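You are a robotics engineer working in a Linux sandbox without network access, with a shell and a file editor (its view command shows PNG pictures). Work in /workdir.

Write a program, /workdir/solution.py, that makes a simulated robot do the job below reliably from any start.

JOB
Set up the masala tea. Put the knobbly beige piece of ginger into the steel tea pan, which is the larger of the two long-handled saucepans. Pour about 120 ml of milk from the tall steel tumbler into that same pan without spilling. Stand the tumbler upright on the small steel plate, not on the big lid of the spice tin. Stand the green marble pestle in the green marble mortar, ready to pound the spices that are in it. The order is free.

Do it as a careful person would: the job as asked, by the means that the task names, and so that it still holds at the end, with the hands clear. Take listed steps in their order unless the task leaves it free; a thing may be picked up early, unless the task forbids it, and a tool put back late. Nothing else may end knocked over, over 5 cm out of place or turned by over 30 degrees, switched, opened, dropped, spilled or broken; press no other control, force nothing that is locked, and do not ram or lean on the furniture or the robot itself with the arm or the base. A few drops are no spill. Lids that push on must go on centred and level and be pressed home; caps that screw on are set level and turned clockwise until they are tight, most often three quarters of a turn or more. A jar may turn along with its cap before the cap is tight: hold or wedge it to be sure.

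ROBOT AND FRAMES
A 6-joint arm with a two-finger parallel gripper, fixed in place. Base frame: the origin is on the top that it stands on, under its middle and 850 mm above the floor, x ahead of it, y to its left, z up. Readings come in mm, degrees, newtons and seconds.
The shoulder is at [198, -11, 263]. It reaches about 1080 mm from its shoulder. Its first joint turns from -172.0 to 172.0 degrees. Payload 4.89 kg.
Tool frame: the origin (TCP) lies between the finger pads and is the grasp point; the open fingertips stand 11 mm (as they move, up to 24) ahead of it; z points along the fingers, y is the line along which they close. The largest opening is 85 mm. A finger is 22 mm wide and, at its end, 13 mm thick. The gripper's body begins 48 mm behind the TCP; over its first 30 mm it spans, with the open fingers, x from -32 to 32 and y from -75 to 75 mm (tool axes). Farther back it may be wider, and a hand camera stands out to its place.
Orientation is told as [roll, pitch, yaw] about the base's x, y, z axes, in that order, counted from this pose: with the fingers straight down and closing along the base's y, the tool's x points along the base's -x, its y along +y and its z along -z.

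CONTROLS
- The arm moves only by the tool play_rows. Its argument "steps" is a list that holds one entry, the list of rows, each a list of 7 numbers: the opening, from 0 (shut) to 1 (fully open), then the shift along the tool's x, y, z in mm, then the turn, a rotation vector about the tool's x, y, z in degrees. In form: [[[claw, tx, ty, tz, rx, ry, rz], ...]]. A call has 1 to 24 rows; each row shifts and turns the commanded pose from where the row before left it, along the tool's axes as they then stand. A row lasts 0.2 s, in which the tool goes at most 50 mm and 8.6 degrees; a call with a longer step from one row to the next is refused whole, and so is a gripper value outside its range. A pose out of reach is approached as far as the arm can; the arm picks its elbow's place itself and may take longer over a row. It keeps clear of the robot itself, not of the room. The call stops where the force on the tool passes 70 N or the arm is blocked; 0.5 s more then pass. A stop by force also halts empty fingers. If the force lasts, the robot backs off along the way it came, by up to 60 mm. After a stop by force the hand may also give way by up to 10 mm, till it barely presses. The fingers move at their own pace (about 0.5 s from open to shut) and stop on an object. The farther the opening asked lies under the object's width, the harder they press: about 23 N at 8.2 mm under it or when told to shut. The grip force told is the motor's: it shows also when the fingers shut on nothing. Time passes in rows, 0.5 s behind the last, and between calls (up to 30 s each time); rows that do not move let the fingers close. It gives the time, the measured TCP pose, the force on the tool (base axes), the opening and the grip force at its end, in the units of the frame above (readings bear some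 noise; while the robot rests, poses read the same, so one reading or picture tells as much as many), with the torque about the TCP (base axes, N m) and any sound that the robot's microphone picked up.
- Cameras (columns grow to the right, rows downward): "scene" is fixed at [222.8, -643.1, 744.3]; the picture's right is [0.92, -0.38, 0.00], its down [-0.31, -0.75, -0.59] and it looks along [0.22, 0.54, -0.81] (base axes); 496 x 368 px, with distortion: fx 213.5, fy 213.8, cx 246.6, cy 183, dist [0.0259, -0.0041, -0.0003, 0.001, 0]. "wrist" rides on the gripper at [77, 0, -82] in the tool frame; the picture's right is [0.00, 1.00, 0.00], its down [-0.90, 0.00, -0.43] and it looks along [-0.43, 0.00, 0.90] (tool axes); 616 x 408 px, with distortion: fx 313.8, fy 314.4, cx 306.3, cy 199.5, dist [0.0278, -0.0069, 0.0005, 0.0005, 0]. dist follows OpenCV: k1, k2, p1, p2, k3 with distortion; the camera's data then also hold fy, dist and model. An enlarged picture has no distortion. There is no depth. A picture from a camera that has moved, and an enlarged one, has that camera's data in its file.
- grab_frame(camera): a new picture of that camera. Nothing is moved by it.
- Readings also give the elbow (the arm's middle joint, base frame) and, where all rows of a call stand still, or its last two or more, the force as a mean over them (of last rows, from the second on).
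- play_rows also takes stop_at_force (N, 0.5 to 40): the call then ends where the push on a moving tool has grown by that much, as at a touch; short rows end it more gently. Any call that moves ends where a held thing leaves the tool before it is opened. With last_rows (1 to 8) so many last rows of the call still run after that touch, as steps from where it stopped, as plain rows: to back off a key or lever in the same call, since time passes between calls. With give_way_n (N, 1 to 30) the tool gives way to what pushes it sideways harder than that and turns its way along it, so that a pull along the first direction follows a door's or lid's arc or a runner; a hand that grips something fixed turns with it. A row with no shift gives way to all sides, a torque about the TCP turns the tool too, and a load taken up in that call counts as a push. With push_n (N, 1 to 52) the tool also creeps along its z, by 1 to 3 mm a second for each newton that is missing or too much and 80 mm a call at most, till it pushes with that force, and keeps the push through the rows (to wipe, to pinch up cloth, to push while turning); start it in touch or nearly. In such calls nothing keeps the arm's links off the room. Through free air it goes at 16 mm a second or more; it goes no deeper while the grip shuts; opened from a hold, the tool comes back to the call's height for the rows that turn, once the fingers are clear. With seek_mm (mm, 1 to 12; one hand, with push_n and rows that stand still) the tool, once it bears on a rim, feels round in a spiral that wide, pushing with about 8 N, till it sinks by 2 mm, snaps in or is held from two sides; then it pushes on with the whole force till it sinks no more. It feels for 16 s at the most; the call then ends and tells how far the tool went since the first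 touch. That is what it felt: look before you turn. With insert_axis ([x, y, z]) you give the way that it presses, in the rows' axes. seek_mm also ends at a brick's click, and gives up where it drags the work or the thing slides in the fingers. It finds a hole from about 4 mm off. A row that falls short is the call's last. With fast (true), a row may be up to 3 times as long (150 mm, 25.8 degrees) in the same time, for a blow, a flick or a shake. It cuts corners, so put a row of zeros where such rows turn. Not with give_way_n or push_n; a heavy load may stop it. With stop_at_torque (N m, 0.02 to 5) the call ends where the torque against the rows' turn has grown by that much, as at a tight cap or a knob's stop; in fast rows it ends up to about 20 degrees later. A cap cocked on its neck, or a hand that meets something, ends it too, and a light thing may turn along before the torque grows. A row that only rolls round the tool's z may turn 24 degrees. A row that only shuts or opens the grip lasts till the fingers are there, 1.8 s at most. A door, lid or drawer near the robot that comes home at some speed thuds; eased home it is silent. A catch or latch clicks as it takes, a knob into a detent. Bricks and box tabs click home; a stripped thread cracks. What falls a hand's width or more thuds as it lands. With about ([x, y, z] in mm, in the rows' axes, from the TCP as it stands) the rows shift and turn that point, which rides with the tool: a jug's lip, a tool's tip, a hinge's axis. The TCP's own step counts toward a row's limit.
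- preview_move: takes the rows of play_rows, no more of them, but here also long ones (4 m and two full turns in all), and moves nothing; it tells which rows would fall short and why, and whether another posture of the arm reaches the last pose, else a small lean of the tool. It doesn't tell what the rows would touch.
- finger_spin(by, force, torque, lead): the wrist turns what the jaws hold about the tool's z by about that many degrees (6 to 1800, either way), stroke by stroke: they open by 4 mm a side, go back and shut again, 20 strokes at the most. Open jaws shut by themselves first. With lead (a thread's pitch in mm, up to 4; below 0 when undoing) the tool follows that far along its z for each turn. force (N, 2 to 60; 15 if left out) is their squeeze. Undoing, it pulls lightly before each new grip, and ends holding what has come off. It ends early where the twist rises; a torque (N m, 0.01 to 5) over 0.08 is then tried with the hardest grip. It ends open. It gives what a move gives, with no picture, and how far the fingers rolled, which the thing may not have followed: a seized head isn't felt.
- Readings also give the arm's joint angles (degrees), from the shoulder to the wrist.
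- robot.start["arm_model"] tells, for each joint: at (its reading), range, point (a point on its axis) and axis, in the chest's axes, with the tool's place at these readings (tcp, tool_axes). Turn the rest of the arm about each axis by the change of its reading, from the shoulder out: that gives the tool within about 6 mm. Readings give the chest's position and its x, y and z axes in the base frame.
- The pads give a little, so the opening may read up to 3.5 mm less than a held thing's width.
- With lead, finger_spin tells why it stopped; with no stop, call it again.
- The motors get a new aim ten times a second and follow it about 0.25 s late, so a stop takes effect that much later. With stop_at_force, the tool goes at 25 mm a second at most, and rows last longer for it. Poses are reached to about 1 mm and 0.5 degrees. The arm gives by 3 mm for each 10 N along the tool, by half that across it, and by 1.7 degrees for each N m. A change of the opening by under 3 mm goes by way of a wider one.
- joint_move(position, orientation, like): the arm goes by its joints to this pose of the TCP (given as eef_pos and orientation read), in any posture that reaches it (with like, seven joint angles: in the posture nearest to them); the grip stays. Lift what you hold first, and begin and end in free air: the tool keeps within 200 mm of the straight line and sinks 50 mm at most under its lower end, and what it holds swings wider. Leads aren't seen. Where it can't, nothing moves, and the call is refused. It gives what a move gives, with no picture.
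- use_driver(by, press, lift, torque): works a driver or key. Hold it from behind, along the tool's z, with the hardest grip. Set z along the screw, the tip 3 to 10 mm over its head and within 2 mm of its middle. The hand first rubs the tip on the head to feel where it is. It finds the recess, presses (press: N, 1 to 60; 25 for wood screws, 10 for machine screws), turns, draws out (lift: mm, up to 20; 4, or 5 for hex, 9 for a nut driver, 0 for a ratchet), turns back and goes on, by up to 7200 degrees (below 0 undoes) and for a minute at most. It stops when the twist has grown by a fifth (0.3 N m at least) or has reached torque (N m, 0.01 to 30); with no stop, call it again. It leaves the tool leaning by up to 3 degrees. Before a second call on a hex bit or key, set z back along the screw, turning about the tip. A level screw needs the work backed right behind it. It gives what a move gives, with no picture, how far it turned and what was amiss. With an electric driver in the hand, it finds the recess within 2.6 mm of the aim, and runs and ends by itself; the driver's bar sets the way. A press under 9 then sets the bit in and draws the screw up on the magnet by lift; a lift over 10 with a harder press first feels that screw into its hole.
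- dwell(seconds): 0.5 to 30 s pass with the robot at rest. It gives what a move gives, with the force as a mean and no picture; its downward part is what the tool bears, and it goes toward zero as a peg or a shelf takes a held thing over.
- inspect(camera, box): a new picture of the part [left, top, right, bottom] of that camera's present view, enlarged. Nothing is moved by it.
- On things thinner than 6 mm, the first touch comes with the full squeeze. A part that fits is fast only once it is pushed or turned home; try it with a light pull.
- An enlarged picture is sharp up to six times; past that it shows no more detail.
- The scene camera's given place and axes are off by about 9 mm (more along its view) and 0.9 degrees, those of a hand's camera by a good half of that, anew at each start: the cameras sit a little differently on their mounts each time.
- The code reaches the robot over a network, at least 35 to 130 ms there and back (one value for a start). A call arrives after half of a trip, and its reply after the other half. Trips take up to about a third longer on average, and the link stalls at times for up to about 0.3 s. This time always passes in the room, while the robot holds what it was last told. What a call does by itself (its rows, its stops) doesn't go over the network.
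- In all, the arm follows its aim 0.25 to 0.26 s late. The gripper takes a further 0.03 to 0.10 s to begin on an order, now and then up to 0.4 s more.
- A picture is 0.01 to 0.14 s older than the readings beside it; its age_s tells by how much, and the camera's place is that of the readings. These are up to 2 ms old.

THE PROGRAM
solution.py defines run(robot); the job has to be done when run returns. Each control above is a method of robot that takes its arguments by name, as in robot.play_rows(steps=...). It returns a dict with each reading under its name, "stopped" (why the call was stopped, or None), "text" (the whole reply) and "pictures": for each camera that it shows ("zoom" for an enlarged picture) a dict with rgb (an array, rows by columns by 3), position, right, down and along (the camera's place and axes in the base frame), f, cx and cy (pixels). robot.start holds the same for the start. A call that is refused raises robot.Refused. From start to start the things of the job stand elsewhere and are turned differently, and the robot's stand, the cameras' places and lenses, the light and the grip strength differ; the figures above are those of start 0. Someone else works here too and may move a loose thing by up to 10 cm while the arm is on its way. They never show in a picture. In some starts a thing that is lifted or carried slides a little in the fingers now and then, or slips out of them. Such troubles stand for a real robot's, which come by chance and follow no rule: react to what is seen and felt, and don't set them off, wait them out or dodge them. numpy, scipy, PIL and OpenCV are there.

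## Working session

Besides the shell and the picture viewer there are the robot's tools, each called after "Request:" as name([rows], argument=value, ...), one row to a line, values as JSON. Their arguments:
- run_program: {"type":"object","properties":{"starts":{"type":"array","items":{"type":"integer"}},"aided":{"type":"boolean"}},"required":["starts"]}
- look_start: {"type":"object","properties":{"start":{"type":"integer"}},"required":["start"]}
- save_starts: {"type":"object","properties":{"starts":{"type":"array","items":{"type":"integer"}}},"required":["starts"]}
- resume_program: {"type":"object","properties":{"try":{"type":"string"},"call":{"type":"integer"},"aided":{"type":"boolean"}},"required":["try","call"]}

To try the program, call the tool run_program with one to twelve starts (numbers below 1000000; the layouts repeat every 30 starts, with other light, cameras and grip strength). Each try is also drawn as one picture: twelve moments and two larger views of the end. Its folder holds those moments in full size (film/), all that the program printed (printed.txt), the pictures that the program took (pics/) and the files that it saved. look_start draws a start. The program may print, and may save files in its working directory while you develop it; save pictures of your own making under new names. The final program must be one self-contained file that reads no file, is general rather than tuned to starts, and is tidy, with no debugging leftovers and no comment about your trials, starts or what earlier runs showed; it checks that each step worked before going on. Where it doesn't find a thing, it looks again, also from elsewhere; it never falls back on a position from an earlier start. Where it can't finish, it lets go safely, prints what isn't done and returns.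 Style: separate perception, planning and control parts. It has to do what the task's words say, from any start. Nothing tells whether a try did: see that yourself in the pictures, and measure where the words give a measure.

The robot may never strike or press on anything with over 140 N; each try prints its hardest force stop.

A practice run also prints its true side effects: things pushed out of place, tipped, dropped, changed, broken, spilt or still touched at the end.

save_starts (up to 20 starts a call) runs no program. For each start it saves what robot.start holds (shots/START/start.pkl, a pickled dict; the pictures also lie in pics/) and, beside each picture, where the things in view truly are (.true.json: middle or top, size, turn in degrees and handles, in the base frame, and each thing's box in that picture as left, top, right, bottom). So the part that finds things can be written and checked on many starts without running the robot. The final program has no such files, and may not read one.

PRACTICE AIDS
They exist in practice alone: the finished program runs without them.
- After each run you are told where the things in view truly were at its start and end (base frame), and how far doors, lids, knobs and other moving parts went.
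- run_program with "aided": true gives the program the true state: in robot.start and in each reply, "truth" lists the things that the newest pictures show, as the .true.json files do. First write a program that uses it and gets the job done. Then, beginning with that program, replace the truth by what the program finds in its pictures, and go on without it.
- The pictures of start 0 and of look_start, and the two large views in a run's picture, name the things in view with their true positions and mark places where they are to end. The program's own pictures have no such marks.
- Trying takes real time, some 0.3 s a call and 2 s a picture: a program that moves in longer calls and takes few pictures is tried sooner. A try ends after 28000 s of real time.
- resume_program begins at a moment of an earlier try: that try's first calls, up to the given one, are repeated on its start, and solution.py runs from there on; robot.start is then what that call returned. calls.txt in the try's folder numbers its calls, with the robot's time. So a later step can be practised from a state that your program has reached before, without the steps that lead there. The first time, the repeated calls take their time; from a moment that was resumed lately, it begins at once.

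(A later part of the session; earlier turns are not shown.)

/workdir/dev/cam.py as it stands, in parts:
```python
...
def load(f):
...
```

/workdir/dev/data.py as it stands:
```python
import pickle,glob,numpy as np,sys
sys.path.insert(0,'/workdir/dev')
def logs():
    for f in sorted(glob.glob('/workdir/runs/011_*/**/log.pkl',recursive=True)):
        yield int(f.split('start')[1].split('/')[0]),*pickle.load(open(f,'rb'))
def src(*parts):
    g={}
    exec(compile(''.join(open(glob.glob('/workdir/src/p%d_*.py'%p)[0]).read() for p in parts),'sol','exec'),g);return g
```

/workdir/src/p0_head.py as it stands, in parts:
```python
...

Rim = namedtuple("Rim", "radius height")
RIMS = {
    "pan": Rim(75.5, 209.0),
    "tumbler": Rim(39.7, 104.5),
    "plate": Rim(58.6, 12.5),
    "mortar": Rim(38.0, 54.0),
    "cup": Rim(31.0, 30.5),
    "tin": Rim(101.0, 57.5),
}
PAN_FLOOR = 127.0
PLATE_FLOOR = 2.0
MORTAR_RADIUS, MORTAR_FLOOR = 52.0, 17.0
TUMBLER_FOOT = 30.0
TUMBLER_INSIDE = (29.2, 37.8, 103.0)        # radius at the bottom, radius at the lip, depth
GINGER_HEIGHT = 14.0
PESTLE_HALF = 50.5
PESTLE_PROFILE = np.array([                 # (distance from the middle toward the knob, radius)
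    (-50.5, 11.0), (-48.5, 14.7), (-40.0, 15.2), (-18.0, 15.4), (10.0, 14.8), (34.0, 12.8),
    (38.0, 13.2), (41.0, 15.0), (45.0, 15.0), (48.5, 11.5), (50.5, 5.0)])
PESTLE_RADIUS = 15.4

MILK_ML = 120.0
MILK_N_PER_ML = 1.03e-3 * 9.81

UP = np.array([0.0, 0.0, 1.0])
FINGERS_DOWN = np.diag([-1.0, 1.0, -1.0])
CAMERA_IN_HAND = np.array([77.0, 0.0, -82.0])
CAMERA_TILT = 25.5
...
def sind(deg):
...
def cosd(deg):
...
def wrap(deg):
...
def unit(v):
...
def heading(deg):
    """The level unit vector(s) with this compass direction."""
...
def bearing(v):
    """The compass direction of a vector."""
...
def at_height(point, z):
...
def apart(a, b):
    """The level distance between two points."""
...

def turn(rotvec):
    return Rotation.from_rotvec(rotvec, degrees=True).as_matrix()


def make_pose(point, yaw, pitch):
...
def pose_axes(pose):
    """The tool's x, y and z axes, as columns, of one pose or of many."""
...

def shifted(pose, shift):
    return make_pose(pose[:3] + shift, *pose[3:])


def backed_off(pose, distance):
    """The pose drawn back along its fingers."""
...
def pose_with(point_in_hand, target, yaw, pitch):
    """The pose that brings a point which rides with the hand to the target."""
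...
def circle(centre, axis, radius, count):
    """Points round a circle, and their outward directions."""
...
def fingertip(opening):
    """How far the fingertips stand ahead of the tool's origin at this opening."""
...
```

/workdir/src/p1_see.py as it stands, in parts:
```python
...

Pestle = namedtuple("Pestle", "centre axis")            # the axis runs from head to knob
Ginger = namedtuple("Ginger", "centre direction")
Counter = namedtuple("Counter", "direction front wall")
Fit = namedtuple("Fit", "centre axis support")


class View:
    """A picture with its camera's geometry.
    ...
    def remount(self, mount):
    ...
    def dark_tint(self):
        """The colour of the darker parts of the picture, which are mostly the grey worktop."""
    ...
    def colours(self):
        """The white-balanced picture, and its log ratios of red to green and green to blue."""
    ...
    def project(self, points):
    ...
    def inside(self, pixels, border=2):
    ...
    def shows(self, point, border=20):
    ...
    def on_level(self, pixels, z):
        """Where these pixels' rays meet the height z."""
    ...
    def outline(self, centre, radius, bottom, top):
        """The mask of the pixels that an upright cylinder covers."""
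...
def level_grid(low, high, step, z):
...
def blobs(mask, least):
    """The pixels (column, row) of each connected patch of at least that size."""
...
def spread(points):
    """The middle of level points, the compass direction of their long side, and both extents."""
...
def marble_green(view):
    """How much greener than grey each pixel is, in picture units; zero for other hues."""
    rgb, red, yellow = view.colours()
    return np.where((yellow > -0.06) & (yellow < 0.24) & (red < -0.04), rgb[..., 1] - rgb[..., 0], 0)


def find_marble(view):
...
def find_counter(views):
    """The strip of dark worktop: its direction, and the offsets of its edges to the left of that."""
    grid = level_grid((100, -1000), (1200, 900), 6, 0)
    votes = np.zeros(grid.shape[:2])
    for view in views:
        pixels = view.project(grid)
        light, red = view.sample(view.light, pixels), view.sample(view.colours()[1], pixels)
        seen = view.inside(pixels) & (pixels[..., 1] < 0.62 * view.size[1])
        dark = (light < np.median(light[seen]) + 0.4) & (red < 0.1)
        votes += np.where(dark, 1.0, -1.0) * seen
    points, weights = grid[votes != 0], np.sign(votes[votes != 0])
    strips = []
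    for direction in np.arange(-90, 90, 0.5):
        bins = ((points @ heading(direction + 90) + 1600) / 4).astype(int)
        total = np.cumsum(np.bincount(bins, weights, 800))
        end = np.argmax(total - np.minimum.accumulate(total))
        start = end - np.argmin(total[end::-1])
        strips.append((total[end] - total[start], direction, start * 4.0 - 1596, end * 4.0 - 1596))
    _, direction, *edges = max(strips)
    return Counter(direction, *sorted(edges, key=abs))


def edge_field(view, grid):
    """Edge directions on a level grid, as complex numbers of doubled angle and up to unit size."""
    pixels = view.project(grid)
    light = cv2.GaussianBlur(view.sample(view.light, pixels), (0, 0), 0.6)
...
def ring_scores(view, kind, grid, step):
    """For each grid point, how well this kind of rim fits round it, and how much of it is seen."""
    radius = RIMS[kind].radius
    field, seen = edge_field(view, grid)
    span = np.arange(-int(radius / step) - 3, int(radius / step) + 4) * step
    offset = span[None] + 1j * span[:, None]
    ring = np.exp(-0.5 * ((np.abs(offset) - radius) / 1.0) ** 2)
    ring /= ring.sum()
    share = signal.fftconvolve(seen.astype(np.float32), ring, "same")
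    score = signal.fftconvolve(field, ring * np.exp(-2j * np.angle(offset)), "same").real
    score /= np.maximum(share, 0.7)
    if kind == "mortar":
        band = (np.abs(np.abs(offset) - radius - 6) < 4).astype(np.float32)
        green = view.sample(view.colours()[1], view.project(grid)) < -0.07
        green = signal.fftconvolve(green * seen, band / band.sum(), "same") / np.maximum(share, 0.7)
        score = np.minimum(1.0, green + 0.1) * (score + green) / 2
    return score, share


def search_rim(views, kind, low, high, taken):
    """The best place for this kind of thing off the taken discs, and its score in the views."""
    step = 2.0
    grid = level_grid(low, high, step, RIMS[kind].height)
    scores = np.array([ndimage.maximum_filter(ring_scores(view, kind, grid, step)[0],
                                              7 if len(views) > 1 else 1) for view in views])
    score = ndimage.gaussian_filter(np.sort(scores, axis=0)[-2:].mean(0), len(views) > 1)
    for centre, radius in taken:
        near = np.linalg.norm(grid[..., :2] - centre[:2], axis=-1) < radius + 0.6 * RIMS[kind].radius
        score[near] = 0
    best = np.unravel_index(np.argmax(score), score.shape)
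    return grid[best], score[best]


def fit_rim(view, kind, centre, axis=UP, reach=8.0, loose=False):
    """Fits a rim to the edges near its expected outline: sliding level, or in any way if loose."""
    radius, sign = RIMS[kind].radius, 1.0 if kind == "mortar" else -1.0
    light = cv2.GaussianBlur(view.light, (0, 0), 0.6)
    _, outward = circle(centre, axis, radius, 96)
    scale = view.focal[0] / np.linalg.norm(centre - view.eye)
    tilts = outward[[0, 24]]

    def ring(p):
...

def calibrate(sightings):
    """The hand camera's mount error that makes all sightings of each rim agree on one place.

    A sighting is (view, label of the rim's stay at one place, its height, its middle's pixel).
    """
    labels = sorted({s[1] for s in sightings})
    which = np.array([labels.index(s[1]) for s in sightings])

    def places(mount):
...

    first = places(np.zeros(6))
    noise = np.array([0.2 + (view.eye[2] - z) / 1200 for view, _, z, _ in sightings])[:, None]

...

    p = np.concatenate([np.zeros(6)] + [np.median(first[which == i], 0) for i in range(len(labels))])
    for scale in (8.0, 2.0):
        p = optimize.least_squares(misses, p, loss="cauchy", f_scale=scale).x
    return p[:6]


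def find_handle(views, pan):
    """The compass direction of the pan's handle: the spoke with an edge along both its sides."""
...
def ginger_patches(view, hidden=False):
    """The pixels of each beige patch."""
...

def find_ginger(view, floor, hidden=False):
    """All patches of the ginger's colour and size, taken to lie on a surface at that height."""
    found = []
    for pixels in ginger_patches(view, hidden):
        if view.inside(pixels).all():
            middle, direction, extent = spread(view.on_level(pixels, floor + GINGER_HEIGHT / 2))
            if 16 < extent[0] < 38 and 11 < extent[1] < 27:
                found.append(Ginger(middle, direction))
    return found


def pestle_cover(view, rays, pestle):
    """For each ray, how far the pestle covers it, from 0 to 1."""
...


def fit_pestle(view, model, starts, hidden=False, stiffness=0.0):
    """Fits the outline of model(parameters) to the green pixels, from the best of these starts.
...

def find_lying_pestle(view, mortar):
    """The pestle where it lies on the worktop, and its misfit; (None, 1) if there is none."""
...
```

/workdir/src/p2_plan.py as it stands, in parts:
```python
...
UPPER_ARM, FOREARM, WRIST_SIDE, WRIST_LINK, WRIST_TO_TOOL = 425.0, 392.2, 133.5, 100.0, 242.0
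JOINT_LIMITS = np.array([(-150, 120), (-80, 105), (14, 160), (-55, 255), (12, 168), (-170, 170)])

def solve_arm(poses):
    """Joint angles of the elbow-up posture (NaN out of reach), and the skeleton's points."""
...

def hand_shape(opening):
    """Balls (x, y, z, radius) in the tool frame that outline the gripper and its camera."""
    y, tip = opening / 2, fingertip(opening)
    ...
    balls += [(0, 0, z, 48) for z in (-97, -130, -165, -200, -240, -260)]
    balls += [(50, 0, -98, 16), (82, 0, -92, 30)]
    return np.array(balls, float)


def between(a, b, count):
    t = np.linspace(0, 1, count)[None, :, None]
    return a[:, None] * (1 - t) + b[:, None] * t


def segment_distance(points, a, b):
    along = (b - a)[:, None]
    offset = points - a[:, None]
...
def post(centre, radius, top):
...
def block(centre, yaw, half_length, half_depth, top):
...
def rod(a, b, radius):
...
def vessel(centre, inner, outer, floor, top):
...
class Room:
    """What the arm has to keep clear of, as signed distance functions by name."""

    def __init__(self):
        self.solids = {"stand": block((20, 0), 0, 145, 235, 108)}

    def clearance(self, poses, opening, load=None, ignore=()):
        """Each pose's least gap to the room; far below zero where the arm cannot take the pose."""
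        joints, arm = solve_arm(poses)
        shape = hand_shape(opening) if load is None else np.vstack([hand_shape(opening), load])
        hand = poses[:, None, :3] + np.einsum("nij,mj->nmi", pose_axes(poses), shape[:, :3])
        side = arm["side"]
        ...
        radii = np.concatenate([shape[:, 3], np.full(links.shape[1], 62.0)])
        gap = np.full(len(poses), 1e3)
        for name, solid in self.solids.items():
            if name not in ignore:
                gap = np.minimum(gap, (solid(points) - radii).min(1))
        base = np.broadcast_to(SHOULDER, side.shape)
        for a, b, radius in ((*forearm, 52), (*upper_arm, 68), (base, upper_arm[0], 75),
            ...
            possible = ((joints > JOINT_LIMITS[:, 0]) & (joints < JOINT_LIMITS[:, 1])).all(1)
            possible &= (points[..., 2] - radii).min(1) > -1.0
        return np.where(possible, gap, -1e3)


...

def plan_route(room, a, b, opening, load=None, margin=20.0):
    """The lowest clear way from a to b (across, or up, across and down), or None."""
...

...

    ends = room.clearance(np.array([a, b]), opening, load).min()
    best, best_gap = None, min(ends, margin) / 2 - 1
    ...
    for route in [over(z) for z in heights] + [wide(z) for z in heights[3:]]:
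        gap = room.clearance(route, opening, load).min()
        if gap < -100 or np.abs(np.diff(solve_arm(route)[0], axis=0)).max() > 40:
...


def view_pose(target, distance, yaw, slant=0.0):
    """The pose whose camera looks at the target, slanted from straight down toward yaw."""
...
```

View /workdir/pics/m.png

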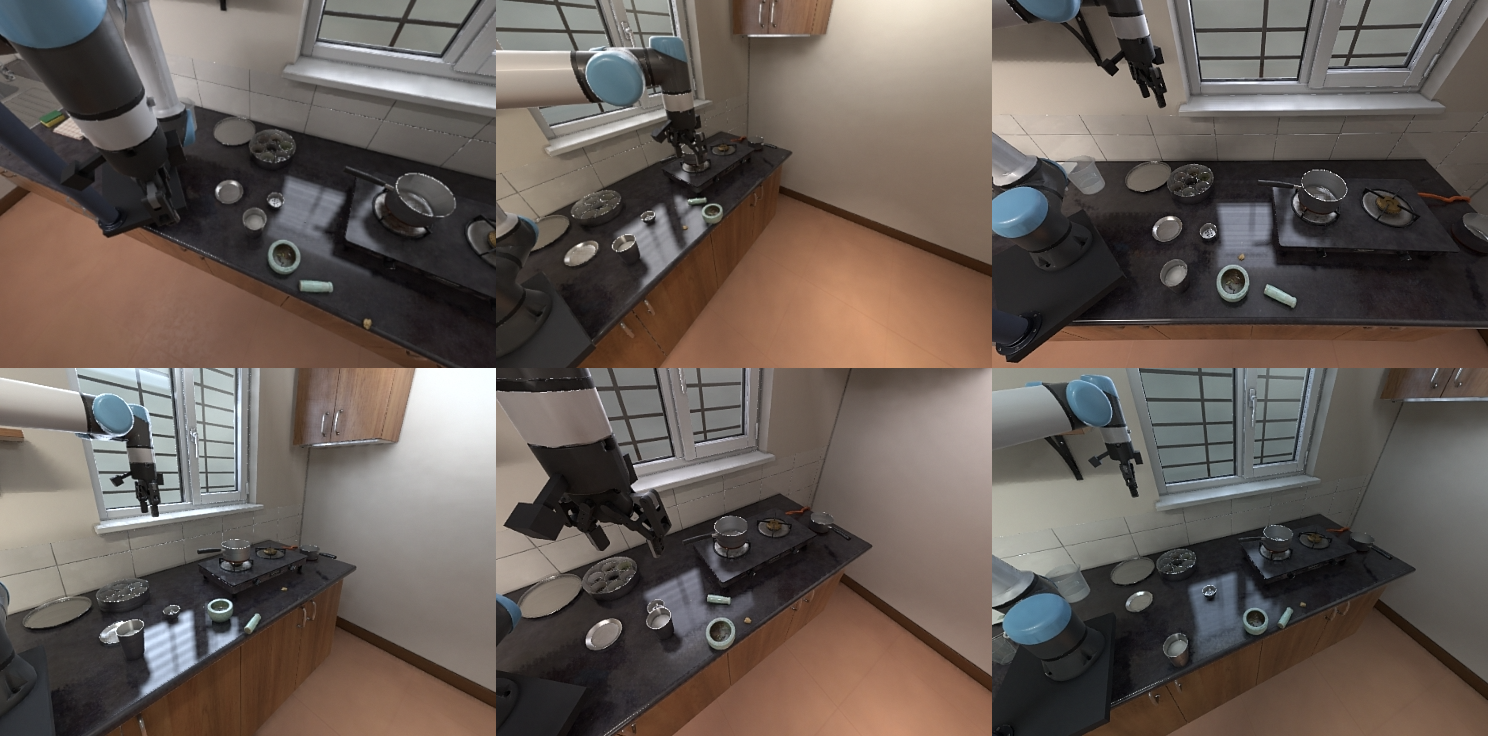

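```bash
cd /workdir; python3 - <<'E'
import re
p='src/p0_head.py';s=open(p).read()
a=s.index('Rim = namedtuple');b=s.index('UP = np.array')
s=s[:a]+'''Rim = namedtuple("Rim", "radius height")
RIMS = {                                    # in the order in which they are searched for
    "mortar": Rim(38.2, 54.0),              # its inner edge
    "pan": Rim(75.5, 209.0),                # the large saucepan, standing on its burner
    "tin": Rim(101.0, 57.5),
    "tumbler": Rim(39.7, 104.5),
    "plate": Rim(58.6, 12.5),
    "cup": Rim(31.5, 30.5),
}
PAN_FLOOR = 127.0
PLATE_FLOOR = 2.0
MORTAR_RADIUS, MORTAR_FLOOR = 52.0, 17.0
STOVE_HALF, STOVE_TOP = (302.0, 170.0), 85.0
STOVE_MIDDLE = (144.0, -11.0)               # from the pan's burner: along the worktop, and inward
STOVE_KNOBS = ((-17.0, -175.0), (253.0, -183.0))
TUMBLER_FOOT, TUMBLER_WEIGHT = 30.0, 0.84
TUMBLER_INSIDE = (29.2, 37.8, 103.0)        # radius at the bottom, radius at the lip, depth
GINGER_HEIGHT = 14.0
PESTLE_HALF, PESTLE_RADIUS = 50.5, 15.4
PESTLE_PROFILE = np.array([                 # (distance from the middle toward the knob, radius)
    (-50.5, 11.0), (-48.5, 14.7), (-40.0, 15.2), (-18.0, 15.4), (10.0, 14.8), (34.0, 12.8),
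    (38.0, 13.2), (41.0, 15.0), (45.0, 15.0), (48.5, 11.5), (50.5, 5.0)])

MILK_ML = 120.0
MILK_N_PER_ML = 1.03e-3 * 9.81

'''+s[b:]
s=s.replace('''def turn(rotvec):''','''def angle_between(a, b):
    return float(np.degrees(np.arccos(np.clip(a @ b, -1, 1))))


def turn(rotvec):''')
s=s.replace('''def shifted(pose, shift):
    return make_pose(pose[:3] + shift, *pose[3:])
''','''def shifted(pose, shift):
    return pose + [*shift, 0.0, 0.0]
''')
open(p,'w').write(s)

p='src/p1_see.py';s=open(p).read()
s=s.replace('''Pestle = namedtuple("Pestle", "centre axis")            # the axis runs from head to knob
Ginger = namedtuple("Ginger", "centre direction")
Counter = namedtuple("Counter", "direction front wall")
Fit = namedtuple("Fit", "centre axis support")
''','''Piece = namedtuple("Piece", "centre axis")              # the pestle's axis runs from head to knob
Hold = namedtuple("Hold", "name foot axis")             # a held thing, in the tool frame
Fit = namedtuple("Fit", "centre axis support")


class Counter(namedtuple("Counter", "along inward front wall")):
    """The worktop: its two directions, and how far inward its front edge and the wall are."""

    def point(self, u, v, z=0.0):
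        return u * self.along + v * self.inward + z * UP

    def holds(self, points, border=0.0):
        depth = points @ self.inward
        return (depth > self.front + border) & (depth < self.wall - border)
''')
s=s.replace('''    """The strip of dark worktop: its direction, and the offsets of its edges to the left of that."""''','''    """The strip of dark worktop that these hand camera pictures show, or None."""''')
s=s.replace('''    _, direction, *edges = max(strips)
    return Counter(direction, *sorted(edges, key=abs))
''','''    _, direction, *edges = max(strips)
    front, wall = sorted(edges, key=abs)
    side = np.sign(wall)
    if not 450 < abs(wall - front) < 1000:
        return None
    return Counter(heading(direction), side * heading(direction + 90), side * front, side * wall)
''')
a=s.index('def search_rim');b=s.index('def fit_rim')
s=s[:a]+'''def search_rim(views, kind, grid, step, allowed):
    """The three best allowed places on the grid for this kind of rim, as far as any fit."""
    scores = np.sort([ndimage.maximum_filter(ring_scores(view, kind, grid, step), 7)
                      for view in views], axis=0)
    score = allowed * ndimage.gaussian_filter(scores[-2:].mean(0), 2.0)
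    places = []
    while len(places) < 3 and score.max() > 0.33:
        places.append(grid[np.unravel_index(np.argmax(score), score.shape)])
        score[np.linalg.norm(grid - places[-1], axis=-1) < 20] = 0
    return places


'''+s[b:]
s=s.replace('''    """For each grid point, how well this kind of rim fits round it, and how much of it is seen."""''','''    """For each grid point, how well this kind of rim fits round it."""''')
s=s.replace("    return score, share\n","    return score\n")
a=s.index('def find_ginger');b=s.index('def pestle_cover')
s=s[:a]+'''def find_ginger(view, floor, hidden=False):
    """All patches of the ginger's colour and size, taken to lie on a surface at that height."""
    found = []
    for pixels in ginger_patches(view, hidden):
        if view.inside(pixels).all():
            middle, direction, extent = spread(view.on_level(pixels, floor + GINGER_HEIGHT / 2))
            if 16 < extent[0] < 38 and 11 < extent[1] < 29:
                found.append(Piece(middle, heading(direction)))
    return found


'''+s[b:]
a=s.index('def find_lying_pestle')
s=s[:a]+'''def mortar_outline(view, mortar):
    if mortar is None:
        return np.zeros(view.light.shape, bool)
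    return (view.outline(mortar, MORTAR_RADIUS + 2, 22, RIMS["mortar"].height)
            | view.outline(mortar, MORTAR_RADIUS - 10, 0, 22))


def find_loose_pestle(view, mortar):
    """The pestle where it lies or stands on the worktop, and its misfit."""
    hidden = mortar_outline(view, mortar)
    mask = (marble_green(view) > 10) & (view.colours()[1] < -0.09) & ~hidden
    found = [(None, 1.0)]
    for pixels in blobs(cv2.morphologyEx(mask.astype(np.uint8), cv2.MORPH_CLOSE, np.ones((3, 3))), 120):
        middle, direction, extent = spread(view.on_level(pixels, PESTLE_RADIUS))
        if extent[0] > 150 or not 12 < extent[1] < 55:
            continue
        if extent[0] > 55:
            found.append(fit_pestle(view, lambda q: Piece(at_height(q, PESTLE_RADIUS), heading(q[2])),
                                    [(*middle[:2], direction), (*middle[:2], direction + 180)], hidden))
        if found[-1][1] > 0.1:
            found.append(fit_pestle(view, lambda q: Piece(at_height(q, PESTLE_HALF), UP),
                                    [view.on_level(pixels, 60.0).mean(0)[:2]], hidden))
    return min(found, key=lambda f: f[1])


def find_pestle_in_mortar(view, mortar):
    """The pestle standing or leaning head down in the mortar, and its misfit."""
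    def model(q):
        axis = turn([q[2], q[3], 0]) @ UP
        foot = MORTAR_FLOOR + 1 + 14 * np.hypot(*axis[:2])
        return Piece(at_height(mortar[:2] + q[:2], foot) + PESTLE_HALF * axis, axis)

    height = RIMS["mortar"].height
    hidden = mortar_outline(view, mortar) & ~view.outline(mortar, RIMS["mortar"].radius - 3, height, height)
    starts = [(x, y, 0, 0) for x in (-7, 0, 7) for y in (-7, 0, 7)]
    starts += [(0, 0, *(34 * heading(direction)[:2])) for direction in np.arange(0.0, 360.0, 20.0)]
    return fit_pestle(view, model, starts, hidden, stiffness=0.3)


def find_held_pestle(view, frame, hold, mortar):
    """How the pestle sits in the hand now, allowing for a slide and a swing; and the misfit."""
    place, axes = frame

    def model(q):
        axis = turn([0, q[2], 0]) @ hold.axis
        centre = hold.foot + PESTLE_HALF * hold.axis + q[0] * axis + q[1] * np.cross(axis, [0, 1, 0])
        return Piece(place + axes @ centre, axes @ axis)

    starts = [(slide, 0, swing) for slide in (0, -10, 10) for swing in (0, -15, 15)]
    pestle, misfit = fit_pestle(view, model, starts, mortar_outline(view, mortar), stiffness=0.5)
    foot = pestle.centre - PESTLE_HALF * pestle.axis
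    return Hold("pestle", axes.T @ (foot - place), axes.T @ pestle.axis), misfit


def find_held_tumbler(view, frame, hold):
    """How the tumbler sits in the hand now, from its rim; and the share of the rim that fits."""
    place, axes = frame
    height = RIMS["tumbler"].height
    best = None
    for swing, slide in ((0, 0), (0, 7), (9, 0), (-9, 0), (9, 9), (-9, 9), (0, 15), (18, 0), (-18, 0)):
        frame_now = axes @ turn([0, swing, 0])
        fit = fit_rim(view, "tumbler", place + frame_now @ (hold.foot + (height - slide) * hold.axis),
                      frame_now @ hold.axis, reach=6.0, loose=True)
        if best is None or fit.support > best.support:
            best = fit
        if best.support > 0.8:
            break
    axis = unit(axes.T @ best.axis * [1, 0, 1])
    return Hold("tumbler", (axes.T @ (best.centre - place) - height * axis) * [1, 0, 1], axis), best.support


class Kitchen:
    """What the pictures have shown: the hand camera's calibration, and where the things are."""

    def __init__(self):
        self.mount, self.neutral = np.zeros(6), None
        self.sightings, self.stays = [], dict.fromkeys(RIMS, 0)
        self.counter = self.burner = self.handle = None
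        self.things = {}

    def place(self, name):
        return self.things[name].centre if name in self.things else None

    def view(self, picture, hand_axes):
        return View(picture, hand_axes, self.mount, self.neutral)

    def stove_point(self, u, v):
        return at_height(self.burner, 0) + self.counter.point(u, v)

    def on_stove(self, point):
        if self.burner is None:
            return False
        offset = point - self.stove_point(*STOVE_MIDDLE)
        return (abs(offset @ self.counter.along) < STOVE_HALF[0] - 5
                and abs(offset @ self.counter.inward) < STOVE_HALF[1] - 10)

    def read_counter(self, views):
        self.neutral = np.median([view.dark_tint() for view in views], axis=0)
        for view in views:
            view.neutral = self.neutral
        self.counter = find_counter(views) or self.counter

    def read_survey(self, views):
        """Finds all things anew from pictures that cover the worktop."""
        known, self.things = self.things, {}
        seen = {}
        for kind in RIMS:
            fits = self.rim_fits(views, kind, known[kind].centre) if kind in known else []
            if len(fits) < 2:
                fits = self.rim_search(views, kind, self.counter.point(650, self.counter.front + 330), 620)
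            if fits:
                seen[kind] = fits
                self.things[kind] = Piece(np.median([fit.centre for _, fit in fits], axis=0), UP)
        self.note_rims(seen)
        for view in views:
            view.remount(self.mount)
        if "pan" in self.things:
            self.handle = heading(find_handle(views, self.place("pan")))
            self.burner = self.place("pan") if self.burner is None else self.burner
        self.search(views, "pestle")
        self.search(views, "ginger")

    def rim_fits(self, views, kind, guess, reach=12.0):
        fits = [(view, fit_rim(view, kind, guess, reach=reach)) for view in views if view.shows(guess, 8)]
        return [(view, fit) for view, fit in fits if fit.support > 0.55]

    def rim_search(self, views, kind, middle, span):
        """The fits of the best candidate within span of the middle that is none of the other things."""
        step = 2.0
        grid = level_grid(middle[:2] - span, middle[:2] + span, step, RIMS[kind].height)
        allowed = self.counter.holds(grid, -30) & (np.abs(grid[..., :2] - [20, 0]) > [140, 200]).any(-1)
        for other in set(RIMS) & set(self.things) - {kind}:
            if {kind, other} != {"tumbler", "plate"}:
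                allowed &= (np.linalg.norm(grid[..., :2] - self.place(other)[:2], axis=-1)
                            > RIMS[other].radius + 0.6 * RIMS[kind].radius)
        candidates = [self.rim_fits(views, kind, place) for place in search_rim(views, kind, grid, step, allowed)]
        return max(candidates, key=lambda fits: sum(fit.support ** 3 for _, fit in fits), default=[])

    def note_rims(self, seen):
        """Takes in new fits of rims: refines the calibration with them, then sets the places."""
        pixels = {kind: [view.project(fit.centre) for view, fit in fits] for kind, fits in seen.items()}
        if len(self.sightings) < 36:
            for kind in set(seen) & {"mortar", "pan", "tumbler", "plate"}:
                self.stays[kind] += len(seen[kind]) > 1 or apart(seen[kind][0][1].centre, self.place(kind)) > 6
                self.sightings += [(view, (kind, self.stays[kind]), fit.centre[2], pixel)
                                   for (view, fit), pixel in zip(seen[kind], pixels[kind]) if fit.support > 0.75]
            if self.sightings:
                self.mount = calibrate(self.sightings, self.mount)
        for kind, fits in seen.items():
            places = [view.remount(self.mount).on_level(pixel, fit.centre[2])[0]
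                      for (view, fit), pixel in zip(fits, pixels[kind])]
            self.things[kind] = Piece(np.median(places, axis=0), UP)

    def ginger_candidates(self, view):
        """The ginger-like pieces on the worktop or the stove, outside the vessels."""
        hidden = mortar_outline(view, self.place("mortar"))
        for kind in {"tin", "cup", "pan"} & set(self.things):
            hidden |= view.outline(self.place(kind), RIMS[kind].radius + 4,
                                   PAN_FLOOR if kind == "pan" else 0, RIMS[kind].height)
        found = [piece for floor in (0.0, STOVE_TOP) for piece in find_ginger(view, floor, hidden)
                 if self.on_stove(piece.centre) == (floor > 0)]
        return [piece for piece in found
                if self.counter.holds(piece.centre, -25) and 220 < np.hypot(*piece.centre[:2]) < 1130]

    def pestle_candidate(self, view):
        pestle, misfit = find_loose_pestle(view, self.place("mortar"))
        if misfit > 0.12 and "mortar" in self.things and view.shows(self.place("mortar"), 50):
            return min((pestle, misfit), find_pestle_in_mortar(view, self.place("mortar")), key=lambda f: f[1])
        return pestle, misfit

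    def search(self, views, name):
        """Takes the best candidate in these pictures as the thing's place, if there is one."""
        if name == "pestle":
            pestle, misfit = min(map(self.pestle_candidate, views), key=lambda f: f[1])
            if misfit < 0.25:
                self.things[name] = pestle
        elif name == "ginger":
            found = [piece for view in views for piece in self.ginger_candidates(view)]
            if found:
                self.things[name] = max(found, key=lambda a: sum(apart(a.centre, b.centre) < 12 for b in found))
        else:
            fits = self.rim_search(views, name, self.place(name), 240)
            if fits:
                self.things[name] = Piece(fits[-1][1].centre, UP)

    def confirm(self, view, name):
        """Whether the picture shows the thing where it is expected; if so, its place is refined."""
        expected = self.things[name]
        if name in RIMS:
            fits = self.rim_fits([view], name, expected.centre, 8.0)
            if fits:
                self.note_rims({name: fits})
            return bool(fits)
        if name == "ginger":
            found = self.ginger_candidates(view)
        else:
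            pestle, misfit = self.pestle_candidate(view)
            found = [pestle] if misfit < 0.16 and angle_between(pestle.axis, expected.axis) < 6 else []
        found = [piece for piece in found if np.linalg.norm(piece.centre - expected.centre) < 8]
        if found:
            self.things[name] = found[0]
        return bool(found)

    def ginger_is_in_pan(self, view):
        pan = self.place("pan")
        return any(apart(piece.centre, pan) < RIMS["pan"].radius for piece in find_ginger(view, PAN_FLOOR))

'''
s=s.replace("def calibrate(sightings):","def calibrate(sightings, mount):").replace("first = places(np.zeros(6))","first = places(mount)").replace("p = np.concatenate([np.zeros(6)] +","p = np.concatenate([mount] +")
s=s.replace("p = optimize.least_squares(misses, p, loss=\"cauchy\", f_scale=scale).x","p = optimize.least_squares(misses, p, loss=\"cauchy\", f_scale=scale, ftol=1e-4).x")
s=s.replace('''    rgb, red, yellow = view.colours()
    mask = (yellow > 0.22) & (yellow - red > 0.13) & (red > 0.02) & (red < 0.22)
    mask &= (rgb[..., 1] - rgb[..., 2] > 11) & ~np.asarray(hidden)
''','''    rgb, red, yellow = view.colours()
    mask = (yellow > 0.22) & (yellow - red > 0.13) & (red > 0.02) & (red < 0.22)
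    mask &= (rgb[..., 1] - rgb[..., 2] > 11) & ~np.asarray(hidden)
''')
open(p,'w').write(s)

p='src/p2_plan.py';s=open(p).read()
s=s.replace('''    def __init__(self):
        self.solids = {"stand": block((20, 0), 0, 145, 235, 108)}

    def clearance(self, poses, opening, load=None, ignore=()):
        """Each pose's least gap to the room; far below zero where the arm cannot take the pose."""
        joints, arm = solve_arm(poses)
        shape = hand_shape(opening) if load is None else np.vstack([hand_shape(opening), load])
''','''    def __init__(self, kitchen, without=()):
        solids = {"stand": block((20, 0), 0, 145, 235, 108)}
        counter = kitchen.counter
        if counter is not None:
            solids["wall"] = lambda p: counter.wall - WINDOW_SILL - p @ counter.inward
        if kitchen.burner is not None:
            solids["stove"] = block(kitchen.stove_point(*STOVE_MIDDLE), bearing(counter.along) - 1.5,
                                    *STOVE_HALF, STOVE_TOP + 3)
            solids["burner"] = post(kitchen.burner, 97, PAN_FLOOR - 3)
            for number, knob in enumerate(STOVE_KNOBS):
                solids[f"knob {number}"] = post(kitchen.stove_point(*knob), 26, STOVE_TOP - 3)
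        for name, (centre, axis) in kitchen.things.items():
            if name == "pan":
                solids[name] = vessel(centre, 71, 77, PAN_FLOOR, centre[2] + 1)
                solids["handle"] = rod(at_height(centre + 92 * kitchen.handle, 196),
                                       at_height(centre + 224 * kitchen.handle, 218), 16)
            elif name == "mortar":
                solids[name] = vessel(centre, 36, MORTAR_RADIUS, MORTAR_FLOOR, centre[2])
            elif name == "pestle":
                solids[name] = rod(centre - 39 * axis, centre + 39 * axis, PESTLE_RADIUS + 1)
            elif name == "ginger":
                solids[name] = post(centre, 15, centre[2] + GINGER_HEIGHT / 2)
            else:
                solids[name] = post(centre, RIMS[name].radius + 2, centre[2] + 1)
        self.solids = {name: solid for name, solid in solids.items() if name not in without}

    def distance(self, points):
        return np.min([solid(points) for solid in self.solids.values()], axis=0)

    def clearance(self, poses, shape):
        """Each pose's least gap to the room; far below zero where the arm cannot take the pose."""
        joints, arm = solve_arm(poses)
''')
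s=s.replace('''        gap = np.full(len(poses), 1e3)
        for name, solid in self.solids.items():
            if name not in ignore:
                gap = np.minimum(gap, (solid(points) - radii).min(1))
''','''        gap = (self.distance(points) - radii).min(1)
''')
s=s.replace("(points[..., 2] - radii).min(1) > -1.0","(points[..., 2] - radii).min(1) > -2.0")
s=s.replace("def plan_route(room, a, b, opening, load=None, margin=20.0):","def plan_route(room, a, b, shape, margin=30.0):").replace("room.clearance(np.array([a, b]), opening, load)","room.clearance(np.array([a, b]), shape)").replace("room.clearance(route, opening, load)","room.clearance(route, shape)")
s=s.replace("JOINT_LIMITS =","WINDOW_SILL = 125.0                         # how far things on the wall stand out from it\nJOINT_LIMITS =",1)
s=s.replace('''def hand_shape(opening):
    """Balls (x, y, z, radius) in the tool frame that outline the gripper and its camera."""''','''def hand_shape(opening, hold=None):
    """Balls (x, y, z, radius) in the tool frame that outline the gripper, its camera and its load."""''')
s=s.replace('''    balls += [(50, 0, -98, 16), (82, 0, -92, 30)]
    return np.array(balls, float)
''','''    balls += [(50, 0, -98, 16), (82, 0, -92, 30)]
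    if hold is not None and hold.name == "tumbler":
        for t in np.linspace(0, 1, 5):
            ring = circle(hold.foot + t * RIMS["tumbler"].height * hold.axis, hold.axis,
                          TUMBLER_FOOT + t * (RIMS["tumbler"].radius - TUMBLER_FOOT), 12)[0]
            balls += [(*point, 0) for point in ring]
    elif hold is not None:
        steps = np.linspace(14, 87, 6) if hold.name == "pestle" else [0]
        balls += [(*(hold.foot + s * hold.axis), 14) for s in steps]
    return np.array(balls, float)
''')
a=s.index('def view_pose')
s=s[:a]+'''def choose(room, start, options, shape, route_room=None):
    """The best of the (penalty, path of poses) options and a route to its first pose, or None.

    Besides its penalty, an option pays for tight gaps, a stretched elbow and a strained wrist.
    """
    paths = np.array([path for _, path in options])
    poses = paths.reshape(-1, 5)
    gaps = np.concatenate([room.clearance(part, shape) for part in np.array_split(poses, len(poses) // 400 + 1)])
    gaps = gaps.reshape(len(paths), -1).min(1)
    joints = np.nan_to_num(solve_arm(poses)[0]).reshape(len(paths), -1, 6)
    strain = np.maximum(35 - joints[..., 2], 0) + 0.6 * np.maximum(np.abs(joints[..., 4] - 90) - 45, 0)
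    costs = np.array([penalty for penalty, _ in options]) + strain.max(1) + 300 / (np.maximum(gaps, 0) + 3)
    costs[(gaps < 1.0) | (np.ptp(joints[..., 5], axis=1) > 150)] = np.inf
    for index in np.argsort(costs)[:25]:
        if np.isfinite(costs[index]):
            route = plan_route(route_room or room, start, paths[index, 0], shape)
            if route is not None:
                return paths[index], route
    return None


def view_pose(target, distance, yaw, slant, lift=0.0):
    """The pose whose camera sees the target along a ray slanted from straight down toward yaw.

    The target shows lift degrees above the picture's middle.
    """
    eye = target - distance * (heading(yaw) * sind(slant) - UP * cosd(slant))
    return pose_with(CAMERA_IN_HAND, eye, yaw, slant - lift + CAMERA_TILT)


def view_options(room, target, distance, yaw, slant=0.0, hold=None, firm=False, earlier=()):
    """Poses that give a free view of the target, near the wished one and unlike earlier ones."""
    lift = 0.0 if hold is None else 21.0
    slants = slant + np.array([0, 15, -15, 30, -30, 45])
    if hold is not None and hold.name == "tumbler":
        slants = [upright_pitch(hold) - 28 + lift - CAMERA_TILT]
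    options = []
    for swing in np.arange(-180.0, 180.0, 20.0):
        for candidate in slants:
            pose = view_pose(target, distance, yaw + swing, candidate, lift)
            eye = pose[:3] + pose_axes(pose) @ CAMERA_IN_HAND
            gap = room.distance(target + np.linspace(0.2, 1, 12)[:, None] * (eye - target)).min()
            options.append((0.6 * abs(candidate - slant) + (0.3 if firm else 0.04) * abs(swing)
                            + 2.0 * max(20 - gap, 0)
                            + sum(40 * (angle_between(unit(eye - target), unit(other - target)) < 20)
                                  for other in earlier), [pose]))
    return options


def approach(pose, distance):
    """The straight way in along the fingers."""
    return [backed_off(pose, d) for d in np.linspace(distance, 0, 5)]


def descent(pose, height):
    return [shifted(pose, h * UP) for h in np.linspace(height, 0, 5)]


def low_grasp(point, floor, yaw, pitch, width):
    """The pose with its pads round a low point and the fingertips' corners just off the floor."""
    z = floor + 1.0 + fingertip(width) * cosd(pitch) + 11 * abs(sind(pitch))
    x = -8 * sind(pitch)
    return pose_with(np.array([x, 0, (z + x * sind(pitch) - point[2]) / cosd(pitch)]), point, yaw, pitch)


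def ginger_grasps(ginger):
    """From above or leaning, best with the fingers closing across the piece."""
    floor = ginger.centre[2] - GINGER_HEIGHT / 2
    return [(0.4 * abs(pitch) + 12 * abs(sind(2 * swing)) + 6 * abs(sind(swing)),
             approach(low_grasp(ginger.centre, floor, bearing(ginger.axis) + swing, pitch, 20), 70))
            for swing in np.arange(0.0, 360.0, 15.0) for pitch in (0, 12, -12, 24, -24, 36, -36, 46)]


def ginger_releases(pan, hold):
    """Down into the pan, as deep as the knuckles allow."""
    return [(0.8 * drop + 0.1 * abs(ahead),
             descent(pose_with(hold.foot, at_height(pan + ahead * heading(yaw), PAN_FLOOR + 8 + drop), yaw, pitch),
                     150 - drop))
            for yaw in np.arange(0.0, 360.0, 15.0) for pitch in (15, 25, 35)
            for ahead in (0, 15, 30) for drop in (8, 16, 24, 36)]


def tumbler_grasps(rim):
    """From the side, above the milk's weight, with the palm just clear of the rim."""
    point = rim.centre - 34.5 * UP
    return [(0.0, approach(make_pose(point - 5 * heading(yaw), yaw, 70.0), 100))
            for yaw in np.arange(0.0, 360.0, 6.0)]


def pestle_grasps(pestle):
    """Near the knob and leaning over it, so that the hand can then hold the pestle on end."""
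    rise = np.degrees(np.arcsin(np.clip(pestle.axis[2], -1, 1)))
    yaws = np.arange(0.0, 360.0, 15.0) if rise > 80 else [bearing(-pestle.axis)]
    options = []
    for yaw in yaws:
        for along in (22.0, 27.0, 32.0):
            point = pestle.centre + along * pestle.axis
            for lean in (42.0, 50.0, 35.0, 28.0, 21.0, 14.0):
                for flip, sign in ((0, 1), (180, -1)):
                    pitch = sign * (lean - rise)
                    pose = (low_grasp(point, 1.0, yaw + flip, pitch, 30) if point[2] < 20
                            else pose_with(np.array([0, 0, 12.0]), point, yaw + flip, pitch))
                    options.append((0.8 * (along - 22) + 0.7 * abs(lean - 42) + 40 * (sign < 0),
                                    approach(pose, 75)))
    return options


def upright_pitch(hold):
    """The hand's pitch at which the held thing is upright."""
    return np.degrees(np.arctan2(hold.axis[0], -hold.axis[2]))


def standing(hold, foot, yaw):
    """The pose in which the held thing stands upright with its foot at that point."""
    return pose_with(hold.foot, foot, yaw, upright_pitch(hold))


def stand_options(hold, foot, height):
    """Straight down onto the foot's place, then out along the fingers."""
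    poses = [standing(hold, foot + 6 * UP, yaw) for yaw in np.arange(0.0, 360.0, 6.0)]
    return [(0.0, descent(pose, height - 6) + approach(pose, 100)[-2::-1]) for pose in poses]


def milk_held(tilt):
    """The millilitres that the tumbler can hold at this tilt."""
    bottom, lip, depth = TUMBLER_INSIDE
    z = (np.arange(200) + 0.5) / 200 * depth
    radius = bottom + (lip - bottom) * z / depth
    shore = np.clip((lip - (depth - z) * cosd(tilt) / sind(tilt)) / radius, -1, 1)
    return (radius ** 2 * (np.arccos(shore) - shore * np.sqrt(1 - shore ** 2))).mean() * depth / 1000


def tilt_holding(millilitres):
    tilts = np.arange(100.0, 4.0, -1.0)
    return float(np.interp(millilitres, [milk_held(tilt) for tilt in tilts], tilts))


def pour_pose(hold, spot, yaw, tilt):
    """The pose at this tilt with the lip over the spot, and the tumbler's foot above the pan's rim."""
    radius, height = RIMS["tumbler"]
    lip = hold.foot + height * hold.axis + (radius - 1) * np.cross(hold.axis, [0, 1, 0])
    return pose_with(lip, spot + (14 + height * cosd(min(tilt + 5, 90))) * UP, yaw, upright_pitch(hold) - tilt)


def pour_options(hold, pan, tilt):
    """Pours from any side, best with the lip past the pan's middle so that drips fall inside."""
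    return [(0.6 * (18 - ahead), [shifted(pour_pose(hold, pan + ahead * heading(yaw), yaw, 0), 15 * UP)]
             + [pour_pose(hold, pan + ahead * heading(yaw), yaw, t) for t in np.linspace(0, tilt, 5)])
            for yaw in np.arange(0.0, 360.0, 6.0) for ahead in (18, 9, 0, -10, -20)]


'''
open(p,'w').write(s)
E
cat > dev/t_plan.py <<'E'
import sys,json,time;sys.path.insert(0,'/workdir/dev')
from data import *
globals().update(src(0,1,2))
np.set_printoptions(precision=0,suppress=True,linewidth=200)
def kitchen(i):
    T={x['name']:x for x in json.load(open(f'/workdir/shots/{i}/pics/000_scene.true.json'))['things']}
    k=Kitchen();p=T['steel tea pan'];b=np.array(p['centre'])-78*heading(p['yaw']);d=0. if b[1]>0 else -45.
    k.counter=Counter(heading(d),heading(d+90),-150,600);k.burner=at_height(b,209);k.handle=heading(p['yaw'])
    k.things['pan']=Piece(k.burner,UP)
    for n,m in(('tumbler','tall steel tumbler'),('plate','small steel plate'),('mortar','marble mortar')): k.things[n]=Piece(at_height(T[m]['centre'],RIMS[n].height),UP)
    k.things['ginger']=Piece(at_height(T['ginger piece']['centre'],7),heading(T['ginger piece']['yaw']))
    k.things['pestle']=Piece(at_height(T['marble pestle']['centre'],15.4),heading(T['marble pestle']['yaw']))
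    k.things['cup']=Piece(k.stove_point(-440,-30)+30.5*UP,UP);k.things['tin']=Piece(k.stove_point(-510,185)+57*UP,UP)
    return k
def hold_of(name,pose,foot,axis):
    A=pose_axes(pose);return Hold(name,A.T@(foot-pose[:3]),A.T@axis)
def sim(k,say=print):
    st=dict(pose=make_pose((161,-408,438),180,0));out=[]
    def go(tag,opts,shape,without=(),held=()):
        r=choose(Room(k,without+held),st['pose'],opts,shape,Room(k,held))
        if r is None: out.append(f'{tag} FAIL');return None
        path,route=r;J=solve_arm(path)[0]
        out.append(f"{tag} y{wrap(path[-1,3]):.0f} p{path[-1,4]:.0f} g{Room(k,without+held).clearance(path,shape).min():.0f}/{Room(k,held).clearance(route,shape).min():.0f} e{J[:,2].min():.0f}"+(f' z{path[-1,2]:.0f}' if tag=='rel' else ''))
        st['pose']=path[0];return path
    def look(n,hold=None,w=85):
        r=choose(Room(k,(hold.name,) if hold else ()),st['pose'],view_options(Room(k,(n,)),k.place(n),250 if hold is None else 300,st['pose'][3],hold=hold),hand_shape(w,hold))
        if r is None: out.append('look %s FAIL'%n)
        else: st['pose']=r[0][0]
    look('pan');look('ginger')
    p=go('gin',ginger_grasps(k.things['ginger']),hand_shape(46),('ginger',))
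    if p is not None:
        h=hold_of('ginger',p[-1],k.place('ginger'),UP);st['pose']=p[0]
        go('rel',ginger_releases(k.place('pan'),h),hand_shape(36,h),(),('ginger',));del k.things['ginger']
    look('tumbler')
    p=go('tum',tumbler_grasps(k.things['tumbler']),hand_shape(85),('tumbler',))
    if p is not None:
        h=hold_of('tumbler',p[-1],at_height(k.place('tumbler'),0),UP);st['pose']=shifted(p[-1],40*UP);del k.things['tumbler']
        q=go('pour',pour_options(h,k.place('pan'),77),hand_shape(71,h))
        if q is not None: out[-1]+=' a%.0f'%((q[1,:3]+44*heading(q[1,3])-k.place('pan'))@heading(q[1,3]))
        look('plate',h,71)
        q=go('plate',stand_options(h,at_height(k.place('plate'),2),45),hand_shape(85,h),('plate',))
        if q is not None: st['pose']=q[-1]
        k.things['tumbler']=Piece(at_height(k.place('plate'),106),UP)
    look('pestle');pe=k.things['pestle']
    p=go('pes',pestle_grasps(pe),hand_shape(44),('pestle',))
    if p is not None:
        h=hold_of('pestle',p[-1],pe.centre-50.5*pe.axis,pe.axis);del k.things['pestle'];look('mortar',h,30)
        go('mor',stand_options(h,at_height(k.place('mortar'),17),75),hand_shape(44,h))
    return out
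if __name__=='__main__':
  for i in range(30):
    t=time.time();print(i,' | '.join(sim(kitchen(i))),round(time.time()-t))
E
python3 dev/t_plan.py
```

```text
0 gin y-157 p0 g62/60 e38 | rel y-15 p25 g14/36 e41 z188 | tum y66 p70 g17/36 e81 | pour FAIL | plate y114 p70 g61/34 e95 | pes y156 p28 g57/46 e37 | mor FAIL 4
1 gin y125 p-24 g59/60 e47 | rel y-30 p15 g10/37 e31 z179 | tum y42 p70 g35/38 e104 | pour FAIL | plate y60 p70 g38/33 e119 | pes y-17 p42 g52/41 e123 | mor y90 p-48 g2/46 e123 4
2 gin y121 p0 g61/58 e77 | rel y-15 p25 g14/37 e41 z188 | tum y114 p70 g61/42 e85 | pour FAIL | plate y60 p70 g24/34 e119 | pes y55 p42 g19/41 e80 | mor y30 p-48 g2/36 e93 3
3 gin y7 p12 g23/41 e42 | rel y-15 p25 g16/30 e41 z190 | tum y102 p70 g61/43 e82 | pour FAIL | plate y120 p70 g62/34 e106 | pes FAIL 3
4 gin y108 p0 g44/57 e117 | rel y-30 p25 g14/37 e35 z188 | tum y108 p70 g57/14 e113 | pour FAIL | plate y162 p70 g56/34 e110 | pes FAIL 6
5 gin y144 p-24 g34/41 e32 | rel y-30 p15 g10/32 e31 z179 | tum y108 p70 g59/44 e87 | pour FAIL | plate y54 p70 g30/34 e119 | pes y-26 p42 g45/41 e114 | mor y90 p-48 g2/44 e115 4
6 gin y-158 p0 g37/57 e105 | rel y-30 p25 g14/35 e35 z188 | tum y138 p70 g62/32 e96 | pour FAIL | plate y156 p70 g60/34 e96 | pes FAIL 3
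7 gin y-100 p0 g62/60 e74 | rel y-15 p25 g14/36 e41 z188 | tum y66 p70 g56/36 e82 | pour FAIL | plate y120 p70 g62/34 e100 | pes FAIL 3
8 gin y109 p0 g46/58 e71 | rel y-15 p25 g14/39 e41 z188 | tum y66 p70 g56/36 e79 | pour FAIL | plate y60 p70 g51/34 e125 | pes FAIL 3
9 gin y176 p0 g18/32 e111 | rel y0 p15 g19/32 e40 z189 | tum y42 p70 g55/45 e108 | pour y42 p-7 g12/34 e19 a18 | plate y72 p70 g54/33 e122 | pes y110 p28 g62/46 e36 | mor FAIL 3
10 gin y-152 p0 g24/49 e66 | rel y-30 p25 g14/36 e35 z188 | tum y102 p70 g58/14 e109 | pour FAIL | plate y168 p70 g36/34 e109 | pes FAIL 5
11 gin y17 p0 g17/42 e111 | rel y-15 p25 g14/36 e41 z188 | tum y90 p70 g61/31 e67 | pour FAIL | plate y96 p70 g58/34 e104 | pes y110 p28 g52/46 e45 | mor FAIL 3
12 gin y30 p36 g31/52 e36 | rel y30 p15 g13/32 e30 z181 | tum y138 p70 g60/49 e102 | pour FAIL | plate y138 p70 g56/34 e109 | pes y-158 p35 g45/43 e35 | mor FAIL 3
13 gin y126 p-12 g62/59 e30 | rel y-30 p25 g15/34 e44 z189 | tum y36 p70 g52/40 e110 | pour FAIL | plate y108 p70 g57/33 e117 | pes y28 p21 g18/41 e98 | mor FAIL 3
14 gin y-45 p0 g62/55 e41 | rel y-15 p25 g14/38 e41 z188 | tum y96 p70 g62/30 e83 | pour FAIL | plate y108 p70 g59/34 e104 | pes FAIL 3
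15 gin y108 p0 g23/38 e100 | rel y-15 p25 g14/35 e41 z188 | tum y90 p70 g62/32 e78 | pour FAIL | plate y96 p70 g59/34 e98 | pes y-106 p42 g17/23 e115 | mor y72 p-48 g2/42 e96 4
16 gin y-155 p-12 g19/42 e116 | rel y-30 p25 g15/34 e44 z189 | tum y108 p70 g61/44 e86 | pour FAIL | plate y48 p70 g52/31 e124 | pes FAIL 3
17 gin y-9 p0 g20/51 e74 | rel y-15 p25 g14/36 e41 z188 | tum y90 p70 g62/32 e84 | pour FAIL | plate y48 p70 g50/34 e128 | pes y57 p42 g11/43 e53 | mor y0 p-48 g2/41 e63 3
18 gin y-20 p0 g61/56 e77 | rel y-15 p25 g14/30 e41 z188 | tum y72 p70 g60/35 e86 | pour FAIL | plate y102 p70 g58/34 e105 | pes FAIL 3
19 gin y-129 p0 g62/60 e60 | rel y-15 p25 g14/35 e41 z188 | tum y96 p70 g62/30 e80 | pour FAIL | plate y78 p70 g55/34 e104 | pes FAIL 3
20 gin y-90 p0 g24/41 e81 | rel y0 p15 g19/38 e40 z189 | tum y42 p70 g53/45 e109 | pour y42 p-7 g12/34 e19 a18 | plate y96 p70 g59/33 e111 | pes FAIL 3
21 gin y157 p-24 g14/22 e112 | rel y15 p15 g10/23 e41 z179 | tum y36 p70 g29/48 e117 | pour y42 p-7 g12/34 e19 a18 | plate y84 p70 g45/33 e107 | pes FAIL 4
22 gin y-89 p12 g61/61 e44 | rel y-15 p25 g16/35 e41 z190 | tum y96 p70 g62/30 e55 | pour FAIL | plate y102 p70 g59/34 e101 | pes y16 p42 g52/41 e119 | mor y12 p-48 g2/37 e40 3
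23 gin y-157 p-12 g14/33 e69 | rel y-30 p25 g15/25 e44 z189 | tum y108 p70 g53/40 e85 | pour FAIL | plate y90 p70 g58/34 e94 | pes y-21 p42 g21/41 e134 | mor y0 p-48 g2/41 e52 3
24 gin y127 p-24 g40/43 e33 | rel y-30 p15 g10/33 e31 z179 | tum y78 p70 g22/15 e103 | pour FAIL | plate y72 p70 g55/34 e115 | pes y135 p21 g61/47 e44 | mor FAIL 5
25 gin y128 p-24 g21/32 e39 | rel y-30 p15 g10/28 e31 z179 | tum y96 p70 g62/42 e86 | pour FAIL | plate y60 p70 g30/34 e119 | pes y133 p35 g18/31 e58 | mor FAIL 3
26 gin y-31 p0 g42/57 e48 | rel y-30 p25 g14/36 e35 z188 | tum y132 p70 g62/32 e93 | pour FAIL | plate y-162 p70 g20/24 e99 | pes y-149 p28 g52/46 e34 | mor FAIL 3
27 gin y98 p0 g41/56 e119 | rel y0 p15 g19/32 e40 z189 | tum y84 p70 g60/36 e94 | pour y42 p-7 g12/34 e18 a18 | plate y66 p70 g50/34 e125 | pes y21 p42 g19/38 e113 | mor y0 p-48 g2/41 e58 4
28 gin y112 p0 g36/57 e70 | rel y-15 p25 g14/38 e41 z188 | tum y42 p70 g54/42 e96 | pour FAIL | plate y90 p70 g58/33 e100 | pes FAIL 6
29 gin y116 p0 g23/37 e114 | rel y-15 p25 g14/33 e41 z188 | tum y138 p70 g55/39 e87 | pour FAIL | plate y78 p70 g55/33 e113 | pes y109 p35 g10/42 e37 | mor FAIL 4
```

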